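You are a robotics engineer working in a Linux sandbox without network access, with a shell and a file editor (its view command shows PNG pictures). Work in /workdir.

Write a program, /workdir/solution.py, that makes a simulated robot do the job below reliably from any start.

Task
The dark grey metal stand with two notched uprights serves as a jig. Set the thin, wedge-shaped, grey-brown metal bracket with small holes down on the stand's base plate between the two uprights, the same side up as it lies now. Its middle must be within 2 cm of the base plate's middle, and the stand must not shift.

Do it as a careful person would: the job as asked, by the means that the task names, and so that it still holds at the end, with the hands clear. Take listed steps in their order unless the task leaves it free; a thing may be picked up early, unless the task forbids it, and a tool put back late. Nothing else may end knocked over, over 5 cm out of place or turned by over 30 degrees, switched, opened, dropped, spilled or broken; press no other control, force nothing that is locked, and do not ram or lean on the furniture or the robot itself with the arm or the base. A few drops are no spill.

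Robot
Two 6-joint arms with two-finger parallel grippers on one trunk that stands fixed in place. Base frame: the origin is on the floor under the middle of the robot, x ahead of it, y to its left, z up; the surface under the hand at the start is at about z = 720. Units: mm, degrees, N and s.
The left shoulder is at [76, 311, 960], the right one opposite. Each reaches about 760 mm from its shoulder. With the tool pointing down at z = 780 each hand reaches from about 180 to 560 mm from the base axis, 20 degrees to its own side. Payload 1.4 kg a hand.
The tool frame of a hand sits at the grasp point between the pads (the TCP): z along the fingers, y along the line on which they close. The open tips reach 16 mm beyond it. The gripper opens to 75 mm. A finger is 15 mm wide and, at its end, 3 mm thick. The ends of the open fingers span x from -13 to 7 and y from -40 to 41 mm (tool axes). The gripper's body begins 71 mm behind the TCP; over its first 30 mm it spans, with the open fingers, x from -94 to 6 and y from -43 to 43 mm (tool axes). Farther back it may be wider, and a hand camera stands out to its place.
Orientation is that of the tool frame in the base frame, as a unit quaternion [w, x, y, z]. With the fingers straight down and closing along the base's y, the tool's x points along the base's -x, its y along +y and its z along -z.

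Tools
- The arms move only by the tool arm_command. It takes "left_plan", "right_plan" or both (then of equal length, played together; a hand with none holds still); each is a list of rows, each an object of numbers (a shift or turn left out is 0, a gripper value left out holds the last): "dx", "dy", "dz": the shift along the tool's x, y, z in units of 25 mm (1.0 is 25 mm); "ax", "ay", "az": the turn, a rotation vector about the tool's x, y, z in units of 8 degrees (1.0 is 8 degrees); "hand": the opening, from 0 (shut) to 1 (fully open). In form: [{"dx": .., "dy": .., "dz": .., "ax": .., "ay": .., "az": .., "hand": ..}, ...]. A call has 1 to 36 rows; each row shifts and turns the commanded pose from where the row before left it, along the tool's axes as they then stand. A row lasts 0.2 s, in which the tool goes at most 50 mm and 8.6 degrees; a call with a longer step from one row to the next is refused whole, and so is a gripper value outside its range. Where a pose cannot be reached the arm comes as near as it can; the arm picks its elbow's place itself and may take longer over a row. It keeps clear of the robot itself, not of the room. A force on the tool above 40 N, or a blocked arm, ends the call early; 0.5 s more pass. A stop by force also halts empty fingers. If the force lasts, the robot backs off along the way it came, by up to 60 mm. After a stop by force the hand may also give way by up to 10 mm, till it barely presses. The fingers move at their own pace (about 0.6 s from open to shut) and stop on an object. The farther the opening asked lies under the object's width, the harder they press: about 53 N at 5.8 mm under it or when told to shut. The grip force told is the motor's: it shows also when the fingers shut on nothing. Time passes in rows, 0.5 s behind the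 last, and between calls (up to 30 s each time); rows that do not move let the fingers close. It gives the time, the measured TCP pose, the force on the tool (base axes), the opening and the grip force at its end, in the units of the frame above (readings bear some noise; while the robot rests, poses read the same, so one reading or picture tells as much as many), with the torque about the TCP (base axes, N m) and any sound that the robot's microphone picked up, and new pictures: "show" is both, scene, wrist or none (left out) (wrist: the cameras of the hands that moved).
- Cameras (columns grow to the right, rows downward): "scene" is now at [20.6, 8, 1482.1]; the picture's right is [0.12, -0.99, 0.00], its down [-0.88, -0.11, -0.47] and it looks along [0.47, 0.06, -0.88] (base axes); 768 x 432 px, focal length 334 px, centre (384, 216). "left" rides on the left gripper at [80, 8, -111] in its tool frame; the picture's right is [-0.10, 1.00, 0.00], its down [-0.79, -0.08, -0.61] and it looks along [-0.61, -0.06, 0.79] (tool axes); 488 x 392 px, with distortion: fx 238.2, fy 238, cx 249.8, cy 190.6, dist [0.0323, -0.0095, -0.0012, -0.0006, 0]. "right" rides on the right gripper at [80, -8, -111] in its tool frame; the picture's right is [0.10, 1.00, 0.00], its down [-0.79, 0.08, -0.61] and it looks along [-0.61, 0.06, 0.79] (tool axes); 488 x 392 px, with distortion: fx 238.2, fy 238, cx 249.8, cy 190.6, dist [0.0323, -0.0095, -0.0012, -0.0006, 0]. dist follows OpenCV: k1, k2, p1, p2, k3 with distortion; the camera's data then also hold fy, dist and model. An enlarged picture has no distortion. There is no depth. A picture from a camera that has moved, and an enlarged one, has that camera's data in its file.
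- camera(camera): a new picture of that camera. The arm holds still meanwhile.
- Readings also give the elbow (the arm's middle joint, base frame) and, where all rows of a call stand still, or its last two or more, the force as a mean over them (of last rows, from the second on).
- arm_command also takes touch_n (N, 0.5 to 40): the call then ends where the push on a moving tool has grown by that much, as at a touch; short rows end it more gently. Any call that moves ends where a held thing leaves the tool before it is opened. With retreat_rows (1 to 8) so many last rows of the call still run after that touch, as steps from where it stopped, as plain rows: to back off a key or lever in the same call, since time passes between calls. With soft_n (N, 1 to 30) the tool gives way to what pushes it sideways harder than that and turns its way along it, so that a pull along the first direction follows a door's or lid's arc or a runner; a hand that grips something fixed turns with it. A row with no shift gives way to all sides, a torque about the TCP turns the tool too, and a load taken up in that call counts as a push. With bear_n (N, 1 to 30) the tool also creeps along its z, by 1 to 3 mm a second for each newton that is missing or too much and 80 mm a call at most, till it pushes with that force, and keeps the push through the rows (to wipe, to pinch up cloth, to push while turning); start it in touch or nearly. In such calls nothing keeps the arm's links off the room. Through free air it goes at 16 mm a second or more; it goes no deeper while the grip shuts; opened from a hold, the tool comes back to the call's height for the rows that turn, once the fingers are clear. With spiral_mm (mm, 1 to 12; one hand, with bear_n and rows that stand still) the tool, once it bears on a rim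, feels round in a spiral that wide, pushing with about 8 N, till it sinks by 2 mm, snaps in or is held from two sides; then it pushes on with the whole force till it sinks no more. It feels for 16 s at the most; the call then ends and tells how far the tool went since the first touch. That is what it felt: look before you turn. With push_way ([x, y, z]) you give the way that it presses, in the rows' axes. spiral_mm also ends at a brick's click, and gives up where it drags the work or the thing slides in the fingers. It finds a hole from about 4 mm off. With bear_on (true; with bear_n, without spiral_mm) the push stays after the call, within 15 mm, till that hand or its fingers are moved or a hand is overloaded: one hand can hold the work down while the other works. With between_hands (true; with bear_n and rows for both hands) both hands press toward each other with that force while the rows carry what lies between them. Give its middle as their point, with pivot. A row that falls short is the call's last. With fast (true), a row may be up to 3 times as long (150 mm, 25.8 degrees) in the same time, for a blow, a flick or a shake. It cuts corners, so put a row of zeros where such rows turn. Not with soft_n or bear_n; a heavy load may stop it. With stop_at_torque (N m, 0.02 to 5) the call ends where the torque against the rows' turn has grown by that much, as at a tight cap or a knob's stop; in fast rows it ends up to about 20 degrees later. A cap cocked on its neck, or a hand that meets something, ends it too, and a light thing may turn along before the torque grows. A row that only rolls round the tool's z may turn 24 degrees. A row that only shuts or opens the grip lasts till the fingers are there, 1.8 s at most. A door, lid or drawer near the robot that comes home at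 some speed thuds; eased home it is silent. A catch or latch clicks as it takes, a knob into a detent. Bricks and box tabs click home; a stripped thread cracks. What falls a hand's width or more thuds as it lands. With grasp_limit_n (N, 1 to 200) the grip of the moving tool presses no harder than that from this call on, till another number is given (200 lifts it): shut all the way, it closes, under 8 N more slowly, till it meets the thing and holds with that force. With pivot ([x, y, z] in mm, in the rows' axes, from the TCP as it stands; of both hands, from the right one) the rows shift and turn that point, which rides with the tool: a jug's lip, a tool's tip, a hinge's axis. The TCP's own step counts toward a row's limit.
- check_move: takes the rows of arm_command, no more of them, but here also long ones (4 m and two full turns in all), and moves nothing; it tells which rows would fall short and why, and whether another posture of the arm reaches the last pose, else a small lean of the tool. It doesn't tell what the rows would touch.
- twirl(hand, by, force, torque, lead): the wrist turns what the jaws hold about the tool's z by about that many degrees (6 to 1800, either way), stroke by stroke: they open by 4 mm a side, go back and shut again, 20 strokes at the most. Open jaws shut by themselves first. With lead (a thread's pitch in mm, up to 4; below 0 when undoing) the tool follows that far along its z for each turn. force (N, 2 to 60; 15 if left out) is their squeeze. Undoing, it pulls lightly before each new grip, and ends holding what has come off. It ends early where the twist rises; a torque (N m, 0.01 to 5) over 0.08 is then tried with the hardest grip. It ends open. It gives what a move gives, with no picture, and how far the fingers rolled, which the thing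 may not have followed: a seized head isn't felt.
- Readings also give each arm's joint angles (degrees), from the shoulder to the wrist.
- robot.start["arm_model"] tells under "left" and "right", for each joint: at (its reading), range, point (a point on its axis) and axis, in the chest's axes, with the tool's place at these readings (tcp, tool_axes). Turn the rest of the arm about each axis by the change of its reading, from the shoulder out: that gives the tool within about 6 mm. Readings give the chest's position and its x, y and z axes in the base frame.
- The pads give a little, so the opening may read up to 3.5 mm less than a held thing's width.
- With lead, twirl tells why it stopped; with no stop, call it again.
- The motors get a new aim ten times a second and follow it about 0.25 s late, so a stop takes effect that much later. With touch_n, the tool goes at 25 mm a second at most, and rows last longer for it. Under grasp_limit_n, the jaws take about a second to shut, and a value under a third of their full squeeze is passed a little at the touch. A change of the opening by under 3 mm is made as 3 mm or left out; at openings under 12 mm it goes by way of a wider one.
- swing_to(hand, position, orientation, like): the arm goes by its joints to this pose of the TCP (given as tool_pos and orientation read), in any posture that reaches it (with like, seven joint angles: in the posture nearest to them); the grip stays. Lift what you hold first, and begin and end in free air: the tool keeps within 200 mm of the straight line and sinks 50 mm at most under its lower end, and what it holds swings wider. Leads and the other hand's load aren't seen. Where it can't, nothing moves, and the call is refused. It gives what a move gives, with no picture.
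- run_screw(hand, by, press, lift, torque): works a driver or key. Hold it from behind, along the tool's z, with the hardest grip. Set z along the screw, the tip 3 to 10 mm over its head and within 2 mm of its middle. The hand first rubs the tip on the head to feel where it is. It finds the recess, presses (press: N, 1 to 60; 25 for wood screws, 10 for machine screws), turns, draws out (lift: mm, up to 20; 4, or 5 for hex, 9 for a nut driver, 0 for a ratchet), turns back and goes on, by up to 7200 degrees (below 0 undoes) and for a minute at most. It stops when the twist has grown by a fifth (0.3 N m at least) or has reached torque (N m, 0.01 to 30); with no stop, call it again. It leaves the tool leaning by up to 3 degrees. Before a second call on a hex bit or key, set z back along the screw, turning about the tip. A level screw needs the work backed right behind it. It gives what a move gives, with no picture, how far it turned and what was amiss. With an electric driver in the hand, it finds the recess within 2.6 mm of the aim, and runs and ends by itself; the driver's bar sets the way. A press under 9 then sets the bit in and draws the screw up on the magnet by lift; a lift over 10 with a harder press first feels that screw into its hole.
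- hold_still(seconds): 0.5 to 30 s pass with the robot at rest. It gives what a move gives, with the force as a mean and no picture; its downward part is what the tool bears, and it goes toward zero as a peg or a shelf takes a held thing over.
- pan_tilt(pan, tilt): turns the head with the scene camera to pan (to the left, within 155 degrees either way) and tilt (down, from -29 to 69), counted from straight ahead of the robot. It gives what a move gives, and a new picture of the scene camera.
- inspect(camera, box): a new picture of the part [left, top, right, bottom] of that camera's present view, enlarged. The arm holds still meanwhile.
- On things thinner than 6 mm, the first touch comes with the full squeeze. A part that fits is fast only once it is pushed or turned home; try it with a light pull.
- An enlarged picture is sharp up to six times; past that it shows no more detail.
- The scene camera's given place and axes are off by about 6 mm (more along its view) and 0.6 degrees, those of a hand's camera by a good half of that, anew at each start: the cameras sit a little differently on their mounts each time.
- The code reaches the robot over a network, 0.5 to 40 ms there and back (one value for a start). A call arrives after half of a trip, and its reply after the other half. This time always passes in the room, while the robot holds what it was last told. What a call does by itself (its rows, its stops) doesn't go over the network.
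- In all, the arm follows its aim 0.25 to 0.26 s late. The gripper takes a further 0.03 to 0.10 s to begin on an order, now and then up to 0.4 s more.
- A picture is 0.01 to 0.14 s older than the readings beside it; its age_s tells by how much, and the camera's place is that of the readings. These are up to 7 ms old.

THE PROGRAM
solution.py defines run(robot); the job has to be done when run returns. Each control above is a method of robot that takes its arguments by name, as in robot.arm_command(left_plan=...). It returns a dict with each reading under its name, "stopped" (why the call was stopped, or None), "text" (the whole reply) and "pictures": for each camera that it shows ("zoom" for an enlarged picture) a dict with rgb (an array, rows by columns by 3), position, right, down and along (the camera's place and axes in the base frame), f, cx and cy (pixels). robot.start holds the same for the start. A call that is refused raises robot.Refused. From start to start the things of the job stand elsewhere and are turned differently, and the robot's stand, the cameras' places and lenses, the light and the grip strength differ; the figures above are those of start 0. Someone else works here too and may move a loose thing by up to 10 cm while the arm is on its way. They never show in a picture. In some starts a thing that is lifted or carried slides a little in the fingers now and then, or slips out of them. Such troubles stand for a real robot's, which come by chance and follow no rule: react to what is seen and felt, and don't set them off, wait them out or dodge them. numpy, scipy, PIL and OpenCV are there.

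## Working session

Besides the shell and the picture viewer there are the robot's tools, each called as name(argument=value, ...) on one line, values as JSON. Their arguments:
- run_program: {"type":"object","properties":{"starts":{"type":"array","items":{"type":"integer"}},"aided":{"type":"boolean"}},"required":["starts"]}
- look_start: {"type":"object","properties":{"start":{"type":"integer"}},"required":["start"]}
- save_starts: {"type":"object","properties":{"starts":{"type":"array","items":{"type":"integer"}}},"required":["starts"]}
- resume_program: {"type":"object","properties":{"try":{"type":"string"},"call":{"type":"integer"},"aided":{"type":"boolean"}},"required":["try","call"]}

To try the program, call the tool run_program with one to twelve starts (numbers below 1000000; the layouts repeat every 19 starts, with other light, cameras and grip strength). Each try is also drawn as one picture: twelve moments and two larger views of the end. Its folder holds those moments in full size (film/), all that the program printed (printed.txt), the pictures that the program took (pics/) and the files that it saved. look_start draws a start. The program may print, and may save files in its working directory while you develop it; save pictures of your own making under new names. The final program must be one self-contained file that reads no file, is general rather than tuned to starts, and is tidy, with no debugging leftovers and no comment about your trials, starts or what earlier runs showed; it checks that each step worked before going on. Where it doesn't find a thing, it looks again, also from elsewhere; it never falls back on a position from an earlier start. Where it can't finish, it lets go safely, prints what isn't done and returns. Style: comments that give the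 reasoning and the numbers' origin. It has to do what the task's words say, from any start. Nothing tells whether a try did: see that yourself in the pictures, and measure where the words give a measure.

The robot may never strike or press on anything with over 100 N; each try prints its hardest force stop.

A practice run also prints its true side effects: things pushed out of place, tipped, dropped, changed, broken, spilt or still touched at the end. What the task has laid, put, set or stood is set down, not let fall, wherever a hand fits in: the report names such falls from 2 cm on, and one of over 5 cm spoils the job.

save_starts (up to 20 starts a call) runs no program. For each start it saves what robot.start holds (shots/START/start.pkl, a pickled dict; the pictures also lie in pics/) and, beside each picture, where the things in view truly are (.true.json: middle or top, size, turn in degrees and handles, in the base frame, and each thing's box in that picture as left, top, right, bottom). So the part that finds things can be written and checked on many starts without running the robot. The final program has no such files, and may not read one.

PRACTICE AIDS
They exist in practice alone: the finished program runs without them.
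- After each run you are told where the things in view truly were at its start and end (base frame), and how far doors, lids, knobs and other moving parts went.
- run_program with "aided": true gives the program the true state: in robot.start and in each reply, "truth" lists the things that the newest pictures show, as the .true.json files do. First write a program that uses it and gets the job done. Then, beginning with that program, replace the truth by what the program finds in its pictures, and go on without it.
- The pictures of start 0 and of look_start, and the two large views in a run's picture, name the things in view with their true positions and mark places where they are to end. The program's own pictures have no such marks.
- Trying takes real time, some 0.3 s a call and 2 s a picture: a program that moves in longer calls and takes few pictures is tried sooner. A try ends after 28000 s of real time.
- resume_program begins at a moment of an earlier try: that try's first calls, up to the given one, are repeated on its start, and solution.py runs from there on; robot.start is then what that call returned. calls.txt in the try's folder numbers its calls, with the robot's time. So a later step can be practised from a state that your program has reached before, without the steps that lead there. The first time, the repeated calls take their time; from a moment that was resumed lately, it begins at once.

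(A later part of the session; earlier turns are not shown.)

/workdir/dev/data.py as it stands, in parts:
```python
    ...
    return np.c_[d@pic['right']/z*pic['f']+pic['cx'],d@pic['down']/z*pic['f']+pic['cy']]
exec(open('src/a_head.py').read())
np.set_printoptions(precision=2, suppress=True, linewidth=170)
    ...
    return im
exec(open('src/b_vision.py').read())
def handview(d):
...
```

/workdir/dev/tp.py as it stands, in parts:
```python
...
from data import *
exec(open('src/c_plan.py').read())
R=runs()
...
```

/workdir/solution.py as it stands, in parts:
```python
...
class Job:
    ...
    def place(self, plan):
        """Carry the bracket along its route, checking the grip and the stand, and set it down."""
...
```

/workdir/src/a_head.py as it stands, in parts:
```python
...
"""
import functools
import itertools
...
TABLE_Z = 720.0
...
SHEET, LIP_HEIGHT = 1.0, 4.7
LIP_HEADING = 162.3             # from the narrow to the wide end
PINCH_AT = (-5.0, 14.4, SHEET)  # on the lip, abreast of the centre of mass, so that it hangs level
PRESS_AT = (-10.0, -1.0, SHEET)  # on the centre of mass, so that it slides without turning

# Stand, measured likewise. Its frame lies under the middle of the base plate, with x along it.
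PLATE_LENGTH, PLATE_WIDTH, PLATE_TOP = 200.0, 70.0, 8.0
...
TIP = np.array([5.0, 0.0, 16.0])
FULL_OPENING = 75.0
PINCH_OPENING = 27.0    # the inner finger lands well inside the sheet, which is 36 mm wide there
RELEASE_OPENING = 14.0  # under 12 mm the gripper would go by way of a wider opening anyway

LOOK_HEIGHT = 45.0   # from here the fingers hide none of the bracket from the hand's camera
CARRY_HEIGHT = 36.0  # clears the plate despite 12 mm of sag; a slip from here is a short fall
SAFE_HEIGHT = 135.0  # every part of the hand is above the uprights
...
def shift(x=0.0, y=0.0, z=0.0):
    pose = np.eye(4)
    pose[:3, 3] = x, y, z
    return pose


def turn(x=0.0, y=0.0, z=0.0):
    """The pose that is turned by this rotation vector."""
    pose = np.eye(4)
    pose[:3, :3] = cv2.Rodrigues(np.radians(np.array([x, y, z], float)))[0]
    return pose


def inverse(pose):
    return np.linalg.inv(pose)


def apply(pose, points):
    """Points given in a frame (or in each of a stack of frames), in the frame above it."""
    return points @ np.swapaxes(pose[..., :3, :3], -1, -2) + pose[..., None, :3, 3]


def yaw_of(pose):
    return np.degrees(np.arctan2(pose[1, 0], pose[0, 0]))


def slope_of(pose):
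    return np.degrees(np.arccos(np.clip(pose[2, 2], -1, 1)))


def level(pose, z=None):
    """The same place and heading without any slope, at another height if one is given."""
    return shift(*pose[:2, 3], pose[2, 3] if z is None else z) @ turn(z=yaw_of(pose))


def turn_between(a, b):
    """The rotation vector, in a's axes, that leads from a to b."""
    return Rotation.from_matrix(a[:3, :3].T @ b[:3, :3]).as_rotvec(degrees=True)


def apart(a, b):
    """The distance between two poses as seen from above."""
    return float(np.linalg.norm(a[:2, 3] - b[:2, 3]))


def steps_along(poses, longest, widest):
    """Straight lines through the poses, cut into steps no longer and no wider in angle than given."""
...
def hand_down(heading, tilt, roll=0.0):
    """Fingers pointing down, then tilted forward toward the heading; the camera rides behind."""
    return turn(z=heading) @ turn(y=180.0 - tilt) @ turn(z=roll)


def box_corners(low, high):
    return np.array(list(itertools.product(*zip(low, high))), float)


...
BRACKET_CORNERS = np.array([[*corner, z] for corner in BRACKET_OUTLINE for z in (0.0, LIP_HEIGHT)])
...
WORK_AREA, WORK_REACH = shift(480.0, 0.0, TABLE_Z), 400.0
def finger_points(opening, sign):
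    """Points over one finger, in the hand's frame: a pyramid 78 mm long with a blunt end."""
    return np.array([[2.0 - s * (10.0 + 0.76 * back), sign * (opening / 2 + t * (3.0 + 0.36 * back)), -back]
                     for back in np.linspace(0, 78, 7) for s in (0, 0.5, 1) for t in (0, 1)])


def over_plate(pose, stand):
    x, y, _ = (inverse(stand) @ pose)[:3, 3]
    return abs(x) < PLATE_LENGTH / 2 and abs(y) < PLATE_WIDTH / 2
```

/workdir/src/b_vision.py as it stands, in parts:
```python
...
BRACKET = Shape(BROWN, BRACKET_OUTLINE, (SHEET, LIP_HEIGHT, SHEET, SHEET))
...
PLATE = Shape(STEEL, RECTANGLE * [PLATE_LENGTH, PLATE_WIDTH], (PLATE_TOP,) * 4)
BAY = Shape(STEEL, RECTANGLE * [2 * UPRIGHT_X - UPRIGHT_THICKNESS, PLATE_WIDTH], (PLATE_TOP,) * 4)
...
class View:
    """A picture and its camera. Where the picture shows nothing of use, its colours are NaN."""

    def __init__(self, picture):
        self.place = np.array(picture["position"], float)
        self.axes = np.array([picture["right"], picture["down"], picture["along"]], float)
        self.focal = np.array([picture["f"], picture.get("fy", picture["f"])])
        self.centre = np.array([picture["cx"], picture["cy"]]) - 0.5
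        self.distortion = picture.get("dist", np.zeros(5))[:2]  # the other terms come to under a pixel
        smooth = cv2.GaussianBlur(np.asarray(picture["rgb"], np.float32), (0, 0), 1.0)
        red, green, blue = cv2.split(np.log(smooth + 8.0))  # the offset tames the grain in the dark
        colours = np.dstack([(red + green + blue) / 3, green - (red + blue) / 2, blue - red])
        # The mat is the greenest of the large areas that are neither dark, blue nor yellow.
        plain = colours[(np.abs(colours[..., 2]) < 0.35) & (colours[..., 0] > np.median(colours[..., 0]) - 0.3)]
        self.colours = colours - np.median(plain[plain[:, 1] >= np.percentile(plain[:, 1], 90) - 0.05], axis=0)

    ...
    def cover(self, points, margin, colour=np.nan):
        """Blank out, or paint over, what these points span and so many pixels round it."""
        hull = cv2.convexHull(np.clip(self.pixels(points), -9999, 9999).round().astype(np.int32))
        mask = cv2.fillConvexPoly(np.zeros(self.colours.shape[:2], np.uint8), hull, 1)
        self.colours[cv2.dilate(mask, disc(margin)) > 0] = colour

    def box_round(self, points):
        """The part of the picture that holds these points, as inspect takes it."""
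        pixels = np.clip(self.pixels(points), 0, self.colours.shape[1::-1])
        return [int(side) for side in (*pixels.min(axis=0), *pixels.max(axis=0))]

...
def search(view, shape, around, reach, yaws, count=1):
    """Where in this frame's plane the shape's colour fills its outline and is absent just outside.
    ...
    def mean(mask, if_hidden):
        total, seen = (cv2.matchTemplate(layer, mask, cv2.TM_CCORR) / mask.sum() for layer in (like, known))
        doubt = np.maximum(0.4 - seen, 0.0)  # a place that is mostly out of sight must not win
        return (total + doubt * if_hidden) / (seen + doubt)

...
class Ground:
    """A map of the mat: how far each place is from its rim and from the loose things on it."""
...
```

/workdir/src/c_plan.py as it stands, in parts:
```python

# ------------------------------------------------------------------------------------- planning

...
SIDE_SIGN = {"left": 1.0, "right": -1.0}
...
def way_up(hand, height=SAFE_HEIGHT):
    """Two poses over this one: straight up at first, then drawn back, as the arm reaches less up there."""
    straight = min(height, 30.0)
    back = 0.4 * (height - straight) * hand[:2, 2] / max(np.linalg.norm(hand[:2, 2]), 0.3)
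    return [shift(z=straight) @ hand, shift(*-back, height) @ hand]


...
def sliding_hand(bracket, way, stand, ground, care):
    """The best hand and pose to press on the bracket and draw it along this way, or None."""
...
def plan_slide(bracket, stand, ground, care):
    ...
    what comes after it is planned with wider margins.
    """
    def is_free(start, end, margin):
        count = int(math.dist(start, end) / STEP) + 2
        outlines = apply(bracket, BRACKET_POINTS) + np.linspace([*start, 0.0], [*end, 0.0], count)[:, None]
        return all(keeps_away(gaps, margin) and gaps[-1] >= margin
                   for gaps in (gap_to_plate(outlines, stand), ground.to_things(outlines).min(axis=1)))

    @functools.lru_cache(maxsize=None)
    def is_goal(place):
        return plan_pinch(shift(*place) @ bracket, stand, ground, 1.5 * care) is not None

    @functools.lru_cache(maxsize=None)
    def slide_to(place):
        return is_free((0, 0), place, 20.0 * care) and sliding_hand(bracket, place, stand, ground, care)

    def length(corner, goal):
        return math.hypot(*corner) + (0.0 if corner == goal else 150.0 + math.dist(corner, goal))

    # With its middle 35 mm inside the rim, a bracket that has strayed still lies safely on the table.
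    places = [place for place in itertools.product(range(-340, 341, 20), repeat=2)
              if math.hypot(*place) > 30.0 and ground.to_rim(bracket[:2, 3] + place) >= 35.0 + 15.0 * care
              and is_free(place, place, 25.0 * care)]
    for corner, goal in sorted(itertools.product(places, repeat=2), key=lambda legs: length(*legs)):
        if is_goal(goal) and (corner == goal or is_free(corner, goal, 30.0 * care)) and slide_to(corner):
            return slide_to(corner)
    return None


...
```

View /workdir/v/o.png

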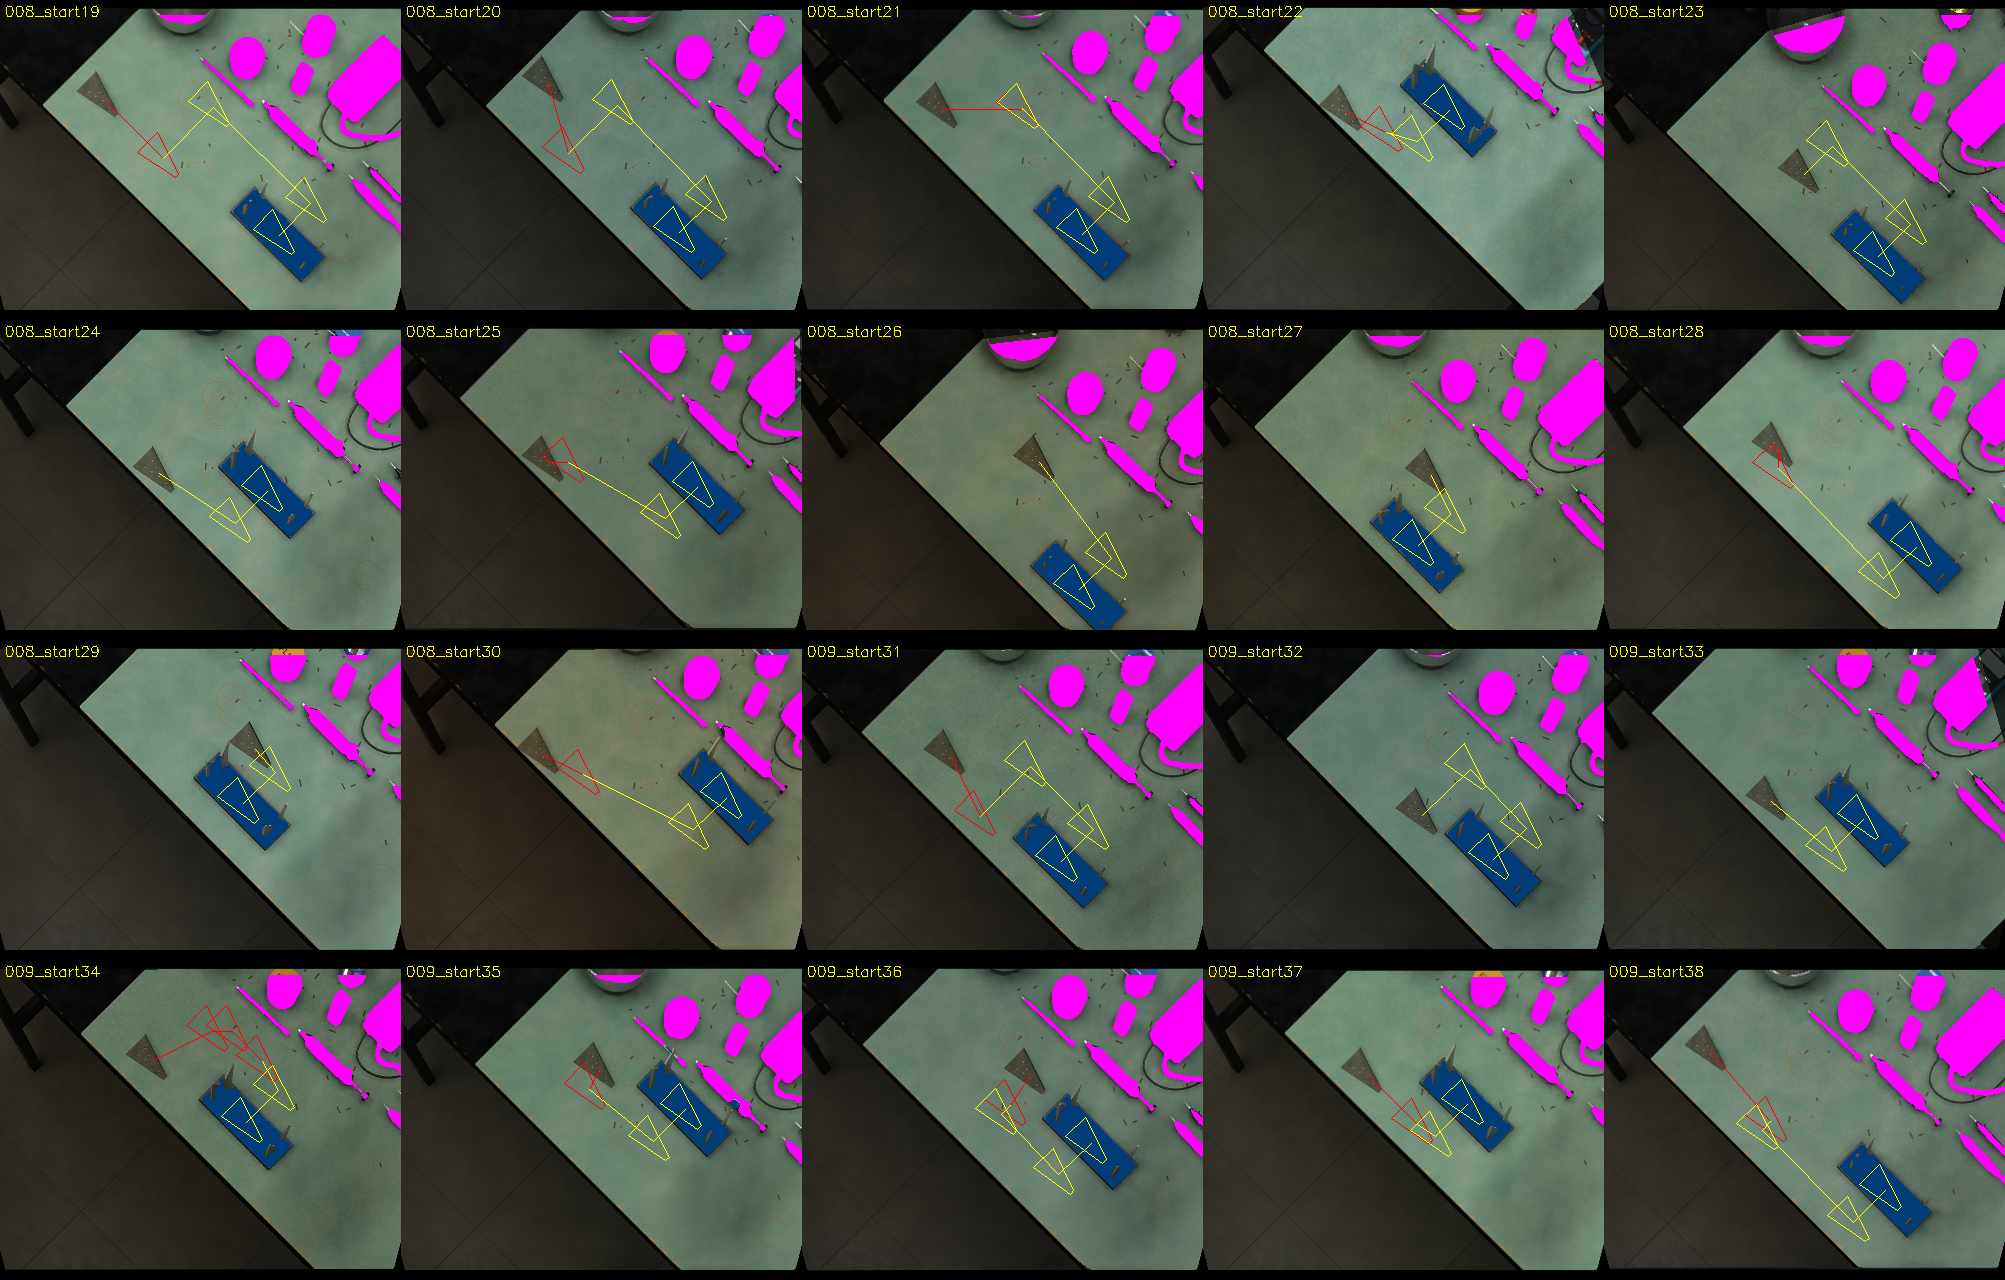

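```bash
cd /workdir; python - <<'E'
s=open('src/c_plan.py').read()
a=s.index("    @functools.lru_cache(maxsize=None)\n    def slide_to"); b=s.index('    def length(corner, goal)')
s=s[:a]+'''    @functools.lru_cache(maxsize=None)
    def leg(start, end, margin):
        return is_free(start, end, margin) and sliding_hand(shift(*start) @ bracket, np.subtract(end, start),
                                                            stand, ground, care)

'''+s[b:]
s=s.replace('''        if is_goal(goal) and (corner == goal or is_free(corner, goal, 30.0 * care)) and slide_to(corner):
            return slide_to(corner)
''','''        first = is_goal(goal) and leg((0, 0), corner, 20.0 * care)
        if first and (corner == goal or leg(corner, goal, 30.0 * care)):
            return first
''')
open('src/c_plan.py','w').write(s)

s=open('src/b_vision.py').read()
s=s.replace('''    def __init__(self, picture):
        self.place = np.array(picture["position"], float)
''','''    def __init__(self, picture, correction=0.0):
        self.place = np.array(picture["position"], float) + correction
''')
open('src/b_vision.py','w').write(s)

s=open('src/a_head.py').read()
a=s.index('LOOK_HEIGHT = '); b=s.index('# ------')
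s=s[:a]+'''SAFE_HEIGHT = 135.0  # every part of the hand is well above the uprights
LOOK_HEIGHT = 90.0   # still above them, and near enough for the hand's camera to measure
HOVER_HEIGHT = 14.0  # clear of the lip despite the error of that first measurement
CARRY_HEIGHT = 36.0  # clears the plate despite 12 mm of sag; a slip from here is a short fall
GOOD_ENOUGH = 15.0   # of the 20 mm allowed; the head measures this distance to about 2 mm
ROUNDS = 16          # a job takes two to five, and each mishap costs one or two more


class Setback(Exception):
    """The round cannot go on; the message says why."""


class Stuck(Exception):
    """Another round would not help; the message says why."""


'''+s[b:]
s=s.replace('''PRESS_AT = (-10.0, -1.0, SHEET)  # on the centre of mass, so that it slides without turning
''','''PRESS_AT = (-10.0, -1.0, SHEET)  # on the centre of mass, so that it slides without turning
MIDDLES = np.array([[0.0, 0.0, 0.0], PRESS_AT])  # of the outline and of the mass; both are to be in place
''')
open('src/a_head.py','w').write(s)
E
cat > src/d_job.py <<'E'


# --------------------------------------------------------------------------------------- moving

class Arm:
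    """One arm. Its soft joints rest up to 12 mm off their aim, so aim and reading are kept apart."""

    def __init__(self, robot, side):
        self.robot, self.side = robot, side
        self.read(robot.start)
        self.aim = self.pose
        self.parked = False

    def read(self, reply):
        w, x, y, z = reply[self.side + "_orientation"]
        tool = shift(*reply[self.side + "_tool_pos"])
        tool[:3, :3] = Rotation.from_quat([x, y, z, w]).as_matrix()
        self.pose = tool @ shift(*TIP)
        self.opening = reply[self.side + "_width"]

    def lag(self):
        return self.aim[:3, 3] - self.pose[:3, 3]

    def moved(self, way):
        """The pose that lies this far from where the hand is, turned as it is aimed."""
        return shift(*way - self.lag()) @ self.aim

    def go(self, *poses, step=40.0, opening=None):
        """Aim at these poses in turn, along straight lines, with so many mm to a row of 0.2 s."""
        tools = steps_along([self.aim, *poses], step, 7.5) @ shift(*-TIP)
        rows = [dict(zip(("dx", "dy", "dz", "ax", "ay", "az"),
                         np.r_[(inverse(a) @ b)[:3, 3] / 25.0, turn_between(a, b) / 8.0].tolist()))
                for a, b in zip(tools, tools[1:])]
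        if opening is not None:
            rows[0]["hand"] = opening / FULL_OPENING
            rows += [{"dx": 0.0}] * (4 - len(rows))  # time for the fingers to get there
        self.parked = False
        for first in range(0, len(rows), 36):
            reply = self.robot.arm_command(**{self.side + "_plan": rows[first:first + 36]})
            self.read(reply)
            if reply["stopped"]:
                self.aim = self.pose
                raise Setback(f"the {self.side} arm stopped: {reply['stopped']}")
        self.aim = poses[-1]
        if np.linalg.norm(self.lag()) > 45.0:
            self.aim = self.pose
            raise Setback(f"the {self.side} arm did not get to its aim")

    def steer(self, pose, step=15.0):
        """Bring the reading, rather than the aim, to this pose nearby."""
        self.go(shift(*np.clip(self.lag(), -20.0, 20.0)) @ pose, step=step)

    def touch_down(self, pose, step):
        """Go down to a pose where the hand should touch, and on in steps till it sinks no more.

        Joint friction hides so light a touch from the force reading, but the height tells. The arm
        presses with only about 0.35 N for each mm that its aim lies deeper.
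        """
        self.steer(pose, step=5.0)
        for _ in range(int(24.0 / step)):
            height = self.pose[2, 3]
            self.go(shift(z=-step) @ self.aim, step=step + 1.0)
            if height - self.pose[2, 3] < 0.4 * step:
                break
        else:
            raise Setback("the hand found nothing under it")
        if self.pose[2, 3] > pose[2, 3] + 12.0:
            raise Setback("the hand was held up above the work")

    def look(self):
        """A picture from the hand's camera, in which the gripper itself is blanked out."""
        view = View(self.robot.camera(camera=self.side)["pictures"][self.side])
        for sign in (1, -1):
            view.cover(apply(self.pose, finger_points(self.opening, sign)), 6)
        view.cover(apply(self.pose, box_corners((-99, -75, -87), (1, 75, -78))), 6)  # the fingers' rail
        return view

    def park(self):
        """Rise clear of the work, then draw back in front of the shoulder, out of the head's view."""
        if self.parked:
            return
        rise = TABLE_Z + SAFE_HEIGHT - self.pose[2, 3]
        if rise > 0:
            self.go(*way_up(self.moved(np.zeros(3)), rise), step=20.0)
        self.go(shift(260.0, 340.0 * SIDE_SIGN[self.side], 970.0) @ hand_down(0.0, 0.0))
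        self.parked = True


# -------------------------------------------------------------------------------------- the job

# How far a first guess of a pose may be off, along and about its axes. The head's own slope is
# good to 0.6 degrees, so for it things lie flat; a hand's is off by up to 6 degrees.
HEAD_LEEWAY = (15, 15, 0.1, 0.1, 0.1, 8)
HAND_LEEWAY = (10, 10, 8, 4, 4, 6)
# The bracket's matches come to 1.2 and more, those of other things and wrong places to 1.05 at most.
SURE = 1.1


class Lookout:
    """A camera at rest high over the table, whose view is enlarged part by part."""

    def __init__(self, robot, camera, reply, correction):
        self.robot, self.camera, self.correction = robot, camera, correction
        self.whole = View(reply["pictures"][camera], correction)
        self.leeway = HEAD_LEEWAY if camera == "scene" else HAND_LEEWAY

    def enlarge(self, points):
        reply = self.robot.inspect(camera=self.camera, box=self.whole.box_round(points))
        return View(reply["pictures"]["zoom"], self.correction)

    def overview(self):
        return self.enlarge(apply(WORK_AREA, box_corners((-330, -WORK_REACH, 0), (340, WORK_REACH, 0))))

    def find(self, overview, shape, least, height_at):
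        """The shape's pose, or None. The likeliest places are each checked in a picture of their own."""
        best, best_match = None, least
        for score, guess in search(overview, shape, WORK_AREA, WORK_REACH - 50.0, np.arange(0, 360, 8), count=3):
            if score < 0.3 or best_match > 1.4:
                break
            guess = level(guess, height_at(guess))
            low, high = shape.outline.min(axis=0) - 35.0, shape.outline.max(axis=0) + 35.0
            view = self.enlarge(apply(guess, box_corners((*low, 0), (*high, 0))))
            pose, match = find_near(view, shape, [guess], 16.0, self.leeway)
            if match > best_match:
                best, best_match = level(pose, guess[2, 3]), match
        return best


class Job:
    def __init__(self, robot):
        self.robot = robot
        self.arms = {side: Arm(robot, side) for side in SIDE_SIGN}
        self.lookout = self.stand = self.bracket = self.ground = None
        self.corrections = {camera: np.zeros(3) for camera in ("scene", *SIDE_SIGN)}
        self.doubt = None  # where the bracket was thought to be, and how far off a hand found it

    def viewpoints(self):
        """The head, turned this way and that; then each hand, which sees behind what hides things from it."""
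        for pan, tilt in ((0, 60), (-20, 50), (20, 50)):
            yield "scene", self.robot.pan_tilt(pan=pan, tilt=tilt)
        for side, arm in self.arms.items():
            sign = SIDE_SIGN[side]
            arm.go(shift(370.0, 130.0 * sign, 960.0) @ hand_down(-30.0 * sign, -5.0))
            yield side, self.robot.camera(camera=side)
            arm.park()

    def survey(self):
        """Find the stand and the bracket in one view, and map the mat round them."""
        for camera, reply in self.viewpoints():
            lookout = Lookout(self.robot, camera, reply, self.corrections[camera])
            overview = lookout.overview()
            # The uprights and the bracket hide a part of the plate, so less is asked of its match.
            stand = lookout.find(overview, PLATE, 0.85, lambda pose: TABLE_Z)
            if stand is None:
                continue
            bracket = lookout.find(overview, BRACKET, SURE, lambda pose: TABLE_Z + PLATE_TOP * over_plate(pose, stand))
            if bracket is not None:
                self.lookout, self.stand, self.bracket = lookout, stand, bracket
                self.ground = Ground(overview, stand, bracket)
                return
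        raise Stuck("no camera shows both the stand and the bracket")

    def take_stock(self):
        """With the arms drawn back, look how things lie. Returns how far the bracket is from its place."""
        for arm in self.arms.values():
            arm.park()
        self.survey()
        doubt, self.doubt = self.doubt, None
        if doubt and apart(self.bracket, doubt[0]) < 4.0:  # it has not been moved, so the camera errs
            self.corrections[self.lookout.camera] = self.lookout.correction + doubt[1] * [1, 1, 0]
            return self.take_stock()
        return np.linalg.norm(apply(self.bracket, MIDDLES)[:, :2] - self.stand[:2, 3], axis=1).max()

    def check_stand(self):
        """The hand passes close by the uprights, so they have to be where they were."""
        if self.lookout.camera == "scene" and self.ground.bared(self.lookout.overview()) > 500.0:
            raise Setback("the stand is no longer where it was")

    def see_bracket(self, arm, guess, reach):
        """The bracket's pose as this hand's camera and readings give it."""
        seen, match = find_near(arm.look(), BRACKET, [guess], reach, HAND_LEEWAY)
        if match < SURE:
            raise Setback("the bracket is no longer where it was")
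        return seen

    def touch_bracket(self, arm, grip, opening):
        """Set the fingertips on their place on the bracket.

        Returns the shift from the survey's places to those that this hand's readings give.
        """
        self.lookout.camera == "scene" or self.arms[self.lookout.camera].park()
        hand = self.bracket @ grip
        arm.go(way_up(hand)[-1], opening=opening)
        arm.go(way_up(hand, LOOK_HEIGHT)[-1], step=20.0)
        seen = self.see_bracket(arm, self.bracket, 60.0)
        # The bracket tells where the hand is in the survey's terms, whatever the error of its slope.
        offset = (arm.pose - self.bracket @ inverse(seen) @ arm.pose)[:3, 3]
        if np.hypot(*offset[:2]) > 14.0:  # more than the plan has room for
            self.doubt = self.bracket, offset
            raise Setback(f"the bracket lies {np.hypot(*offset[:2]):.0f} mm from where it was thought to be")
        self.check_stand()
        seen = shift(*offset + hand[:3, 3] - (seen @ grip)[:3, 3]) @ seen
        arm.go(way_up(seen @ grip)[0], step=20.0)
        for _ in range(3):
            arm.steer(shift(z=HOVER_HEIGHT) @ seen @ grip)
            seen = self.see_bracket(arm, seen, 16.0)
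            arm.touch_down(seen @ grip, step=6.0)
            seen = self.see_bracket(arm, seen, 16.0)
            along, across, _ = (inverse(seen @ grip) @ arm.pose)[:3, 3]
            if abs(along) < 12.0 and abs(across) < 7.0:  # half of the way to the edge or to a finger
                return shift(*offset)
            arm.go(shift(z=HOVER_HEIGHT) @ arm.moved(np.zeros(3)))
        raise Setback("the fingertips keep missing their place on the bracket")

    def slide(self, plan):
        """Press the shut fingertips on the bracket and draw it over the mat. The next look checks it."""
        arm = self.arms[plan.side]
        self.touch_bracket(arm, plan.grip, 0.0)
        end = arm.pose[:2, 3] + plan.way
        arm.go(shift(*plan.way) @ arm.aim, step=10.0)
        arm.go(shift(*np.clip(end - arm.pose[:2, 3], -20.0, 20.0)) @ arm.aim, step=10.0)  # the wrist gives way

    def see_held(self, arm, view, grip):
        """The pose of the bracket in the fingers. The opening reads 0 on so thin a lip, so only a look tells."""
        sheet = inverse(grip)
        guesses = [arm.pose @ turn(y=pitch) @ sheet for pitch in (0.0, 15.0, -15.0)]
        held, match = find_near(view, BRACKET, [*guesses, level(guesses[0], TABLE_Z)], 24.0, HAND_LEEWAY)
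        along, across, above = (inverse(held @ shift(*PINCH_AT) @ turn(z=LIP_HEADING)) @ arm.pose)[:3, 3]
        if match < SURE or np.hypot(across, above) > 12.0:
            raise Setback("the bracket is not in the fingers")
        if abs(along) > 25.0 or slope_of(inverse(guesses[0]) @ held) > 12.0:
            raise Setback("the bracket has slid in the fingers")
        return held

    def carry(self, arm, grip, route, stand):
        """Lift the pinched bracket and bring it over the plate's middle, checking the grip on the way."""
        arm.go(route[0] @ grip, step=10.0)
        self.see_held(arm, arm.look(), grip)
        if len(route) > 2:
            arm.go(*[pose @ grip for pose in route[1:-1]], step=20.0)
            self.check_stand()
            self.see_held(arm, arm.look(), grip)
        arm.steer(route[-1] @ grip)
        for _ in range(3):
            view = arm.look()
            held = self.see_held(arm, view, grip)
            view.cover(apply(held, BRACKET_CORNERS), 3)
            # The bay's sides show well from here, but its ends do not, so lengthwise the survey counts.
            bay, match = find_near(view, BAY, [stand], 16.0, (5, 6, 4, 3, 3, 3))
            middle = apply(held, MIDDLES).mean(axis=0, keepdims=True)
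            along, across = (apply(inverse(pose), middle)[0, axis]
                             for axis, pose in enumerate((stand, bay if match > 0.7 else stand)))
            if np.hypot(along, across) < 4.0:
                break
            arm.go(shift(*stand[:3, :2] @ [-along, -across]) @ arm.aim, step=10.0)

    def set_down(self, arm, stand):
        """Lower the hand onto whatever lies under it, and only then let go."""
        floor = stand[2, 3] + PLATE_TOP * over_plate(arm.pose, stand)
        try:
            arm.touch_down(arm.moved(np.array([0.0, 0.0, floor + 4.0 - arm.pose[2, 3]])), step=4.0)
        finally:
            arm.go(shift(z=4.0) @ arm.aim)  # a finger that presses would drag the bracket as it opens
            arm.go(arm.aim, opening=RELEASE_OPENING)

    def pinch_and_place(self, plan):
        arm = self.arms[plan.side]
        offset = self.touch_bracket(arm, plan.grip, PINCH_OPENING)
        try:
            arm.go(arm.aim, opening=0.0)
            self.carry(arm, plan.grip, offset @ plan.route, offset @ self.stand)
        finally:  # after a mishap too, the bracket is set down and not dropped
            self.set_down(arm, offset @ self.stand)

    def work(self):
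        """Go on in rounds till a look shows the bracket in its place. Returns its distance from there."""
        for rounds_left in range(ROUNDS, -1, -1):
            try:
                distance = self.take_stock()
                if distance < GOOD_ENOUGH:
                    return distance
                if not rounds_left:
                    raise Stuck(f"it still lies {distance:.0f} mm from there")
                plan = make_plan(self.bracket, self.stand, self.ground)
                if plan is None:
                    raise Stuck("neither hand can get at it")
                if isinstance(plan, Pinch):
                    self.pinch_and_place(plan)
                else:
                    self.slide(plan)
            except (Setback, self.robot.Refused) as setback:
                print(f"Looking again: {setback}.")
        raise Stuck("the last look at it failed")


def run(robot):
    job = Job(robot)
    try:
        print(f"Done: the bracket lies on the base plate, at most {job.work():.0f} mm from its middle.")
    except Stuck as stuck:
        print(f"Not done: the bracket is not on the middle of the base plate; {stuck}.")
    for arm in job.arms.values():
        with contextlib.suppress(Setback, robot.Refused):
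            arm.park()
E
sed -i 's/^import functools/import contextlib\nimport functools/' src/a_head.py
cat > dev/spy.py <<'E'


# ==== practice-only logging
import pickle,builtins
np.set_printoptions(precision=1,suppress=True,linewidth=200)
LOG=open('log.txt','w')
def log(*a): builtins.print(*a,file=LOG,flush=True)
def print(*a): log('>>>',*a); builtins.print(*a)
DATA=[]
def tpose(t):
    if t['name'].startswith('bent'): return shift(*t['centre'][:2],t['centre'][2]-2.3)@turn(z=t['yaw'])
    return shift(*t['centre'][:2],720)@turn(z=t['yaw']+90)
class Spy:
    def __init__(s,r): s.r=r; s.start=r.start; s.Refused=r.Refused; s.T={}; s.all={}; s.note(r.start); s.pic=None
    def note(s,rep):
        for t in rep.get('truth',[]):
            k=t['name']
            if k in s.all and (s.all[k]['centre']!=t['centre'] or s.all[k].get('yaw')!=t.get('yaw')): log('      truth',k[:12],t['centre'],t.get('yaw'),t.get('tilt'))
            s.all[k]=t
            if k in('bent shield plate','soldering iron rest'): s.T[k[0]]=t
    def __getattr__(s,n):
        def f(**k):
            rep=getattr(s.r,n)(**k)
            if n=='arm_command':
                h=[x for x in k if x.endswith('plan')][0][:-5]
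                log(f"  {rep['time']:.1f}",h,len(k[h+'_plan']),rep[h+'_tool_pos'],rep[h+'_contact_force'],rep[h+'_width'],rep['stopped'] or '')
                if rep['stopped']: log(rep['text'])
            s.note(rep)
            for p in rep.get('pictures',{}).values(): s.pic=p
            return rep
        return f
SPY=[]
def desc(p): return p.side,round(slope_of(p.grip@turn(y=180))),round(yaw_of(p.grip))
def rv(p): return Rotation.from_matrix(p[:3,:3]).as_rotvec(degrees=True)
_fn=find_near
def find_near(view,shape,guesses,reach,leeway):
    pose,m=_fn(view,shape,guesses,reach,leeway); r=SPY[0]
    nm={id(BRACKET):'bracket',id(PLATE):'plate',id(BAY):'bay'}[id(shape)]
    d=inverse(guesses[0])@pose
    log('    see',len(DATA),nm,len(guesses),'match %.2f'%m,pose[:3,3],'%.0f'%yaw_of(pose),'vs guess',d[:3,3],rv(d))
    arms={k:(a.pose,a.opening) for k,a in SPY[1].arms.items()}
    DATA.append(dict(tag=nm,pic=r.pic,T=dict(r.T),guesses=guesses,reach=reach,leeway=leeway,pose=pose,match=m,arms=arms,place=view.place))
    return pose,m
_mp=make_plan
def make_plan(b,s,g):
    p=_mp(b,s,g)
    log('PLAN',p and (type(p).__name__,desc(p),[r[:2,3].round() for r in p.route] if isinstance(p,Pinch) else p.way)); return p
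_sv=Job.survey
def survey(j):
    _sv(j); T=SPY[0].T; o=''
    rel=(inverse(j.stand)@j.bracket)[:2,3]
    if 'b' in T and 's' in T:
        tr=j.stand[:2,:2].T@(np.array(T['b']['centre'][:2])-T['s']['centre'][:2])
        o=f"TRUE rel {tr} err {rel-tr} abs {j.bracket[:2,3]-T['b']['centre'][:2]}"
    log('SURVEY',j.lookout.camera,j.bracket[:3,3],round(yaw_of(j.bracket)),j.stand[:2,3],round(yaw_of(j.stand)),'rel',rel,o)
Job.survey=survey
_ba=Ground.bared
def bared(g,v):
    a=_ba(g,v); log('    bared',a); return a
Ground.bared=bared
_tb=Job.touch_bracket
def touch_bracket(j,arm,grip,opening):
    o=_tb(j,arm,grip,opening); log('    offset',o[:3,3],'miss',(inverse(DATA[-1]['pose']@grip)@arm.pose)[:3,3]); return o
Job.touch_bracket=touch_bracket
_sh=Job.see_held
def see_held(j,arm,view,grip):
    try: return _sh(j,arm,view,grip)
    finally: log('    held',(inverse(DATA[-1]['pose']@shift(*PINCH_AT)@turn(z=LIP_HEADING))@arm.pose)[:3,3])
Job.see_held=see_held
_ji=Job.__init__
def init(j,r): _ji(j,r); SPY.append(j)
Job.__init__=init
_run=run
def run(robot):
    SPY.append(Spy(robot))
    try: _run(SPY[0])
    finally: pickle.dump(DATA,open('data2.pkl','wb'))
E
cat > dev/build.sh <<'E'
#!/bin/sh
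cd /workdir; cat src/a_head.py src/b_vision.py src/c_plan.py src/d_job.py "$@" > solution.py; python -c "import ast;ast.parse(open('solution.py').read())"; wc -l solution.py
E
chmod +x dev/build.sh; dev/build.sh dev/spy.py; python dev/tp.py | grep 34
```

```text
975 solution.py
009_start34  Slide care 0.5 ('left', 35, 26)[  40 -120] Slide care 1 ('right', 35, -110)[ -40 -100] Pinch care 1 ('right', 35, -18) 8.9 0.0
```

run_program(starts=[34,23], aided=true)

```text
start 34: the program ran to its end; ended at 240 s after 206 calls; force stops 0; side effects: none; picture: runs/010_start34/film.png
truly, at the start (base frame, mm): bent shield plate middle [628.0, 93.0, 722.0], turned -135.0 degrees; soldering iron rest middle [501.0, -97.0, 753.0], turned -45.0 degrees; solder sucker plunger middle [553.0, -331.0, 730.0], slid to -0.0 (shut 0.0, open 36.0); blue solder sucker middle [631.0, -253.0, 730.0], turned -135.0 degrees; red meter probe middle [493.0, -413.0, 727.0], turned -135.0 degrees
truly, at the end (base frame, mm): bent shield plate middle [508.0, -98.0, 730.0], turned -134.0 degrees; soldering iron rest middle [501.0, -97.0, 753.0], turned -45.0 degrees; red meter probe middle [493.0, -413.0, 727.0], turned -135.0 degrees; black meter probe middle [521.0, -441.0, 727.0], turned -135.0 degrees; solder sucker plunger middle [553.0, -331.0, 730.0], slid to -0.0 (shut 0.0, open 36.0); red test lead middle [544.0, -507.0, 725.0]; blue solder sucker middle [631.0, -253.0, 730.0], turned -135.0 degrees
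truly, parts that move: solder sucker plunger slides from 0 (shut) to 36 (open) mm: -0 at the start, -0 to -0 on the way, -0 at the end; solder sucker release button slides from 0 (shut) to 3 (open) mm: -0 at the start, -0 to -0 on the way, -0 at the end; red strip switch turns from -12 (shut) to 12 (open) degrees: -12 at the start, -12 to -12 on the way, -12 at the end; multimeter dial turns from 0 (shut) to 180 (open) degrees: 0 at the start, 0 to 0 on the way, 0 at the end
Looking again: the bracket lies 18 mm from where it was thought to be.
Looking again: the bracket lies 17 mm from where it was thought to be.
Looking again: the bracket lies 29 mm from where it was thought to be.
Looking again: the bracket lies 28 mm from where it was thought to be.
Looking again: the bracket lies 27 mm from where it was thought to be.
Looking again: the bracket lies 27 mm from where it was thought to be.
Done: the bracket lies on the base plate, at most 14 mm from its middle.

start 23: the program ran to its end; ended at 72 s after 89 calls; force stops 0; side effects: none; picture: runs/010_start23/film.png
truly, at the start (base frame, mm): bent shield plate middle [490.0, -5.0, 722.0], turned -135.0 degrees; soldering iron rest middle [321.0, -154.0, 753.0], turned -45.0 degrees; solder sucker plunger middle [447.0, -295.0, 730.0], slid to -0.0 (shut 0.0, open 36.0); solder sucker release button middle [483.0, -259.0, 743.0], slid to -0.0 (shut 0.0, open 3.0); red meter probe middle [387.0, -378.0, 727.0], turned -135.0 degrees; blue solder sucker middle [524.0, -218.0, 730.0], turned -135.0 degrees; black meter probe middle [415.0, -406.0, 727.0], turned -135.0 degrees; red test lead middle [438.0, -472.0, 725.0]; block battery middle [608.0, -240.0, 744.0], turned -125.0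 degrees; black test lead middle [474.0, -489.0, 724.0]; teal multimeter middle [615.0, -375.0, 741.0], turned -135.0 degrees; small flux brush middle [619.0, -97.0, 724.0], turned -133.0 degrees; flux tin lid middle [658.0, -134.0, 739.0], turned -135.0 degrees; tin of flux paste middle [658.0, -134.0, 730.0], turned -135.0 degrees; reel of solder wire middle [705.0, -264.0, 737.0], turned -135.0 degrees
truly, at the end (base frame, mm): bent shield plate middle [319.0, -155.0, 730.0], turned -133.0 degrees; soldering iron rest middle [321.0, -154.0, 753.0], turned -45.0 degrees; red meter probe middle [387.0, -378.0, 727.0], turned -135.0 degrees; black meter probe middle [415.0, -406.0, 727.0], turned -135.0 degrees; solder sucker plunger middle [447.0, -295.0, 730.0], slid to -0.0 (shut 0.0, open 36.0); red test lead middle [438.0, -472.0, 725.0]; black test lead middle [474.0, -489.0, 724.0]; blue solder sucker middle [524.0, -218.0, 730.0], turned -135.0 degrees; multimeter dial middle [607.0, -367.0, 757.0], turned to 0.0 degrees (shut 0.0, open 180.0); block battery middle [608.0, -240.0, 744.0], turned -125.0 degrees; teal multimeter middle [615.0, -375.0, 741.0], turned -135.0 degrees
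truly, parts that move: solder sucker plunger slides from 0 (shut) to 36 (open) mm: -0 at the start, -0 to -0 on the way, -0 at the end; solder sucker release button slides from 0 (shut) to 3 (open) mm: -0 at the start, -0 to -0 on the way, -0 at the end; multimeter dial turns from 0 (shut) to 180 (open) degrees: 0 at the start, 0 to 0 on the way, 0 at the end
Looking again: the bracket lies 24 mm from where it was thought to be.
Done: the bracket lies on the base plate, at most 7 mm from its middle.
```

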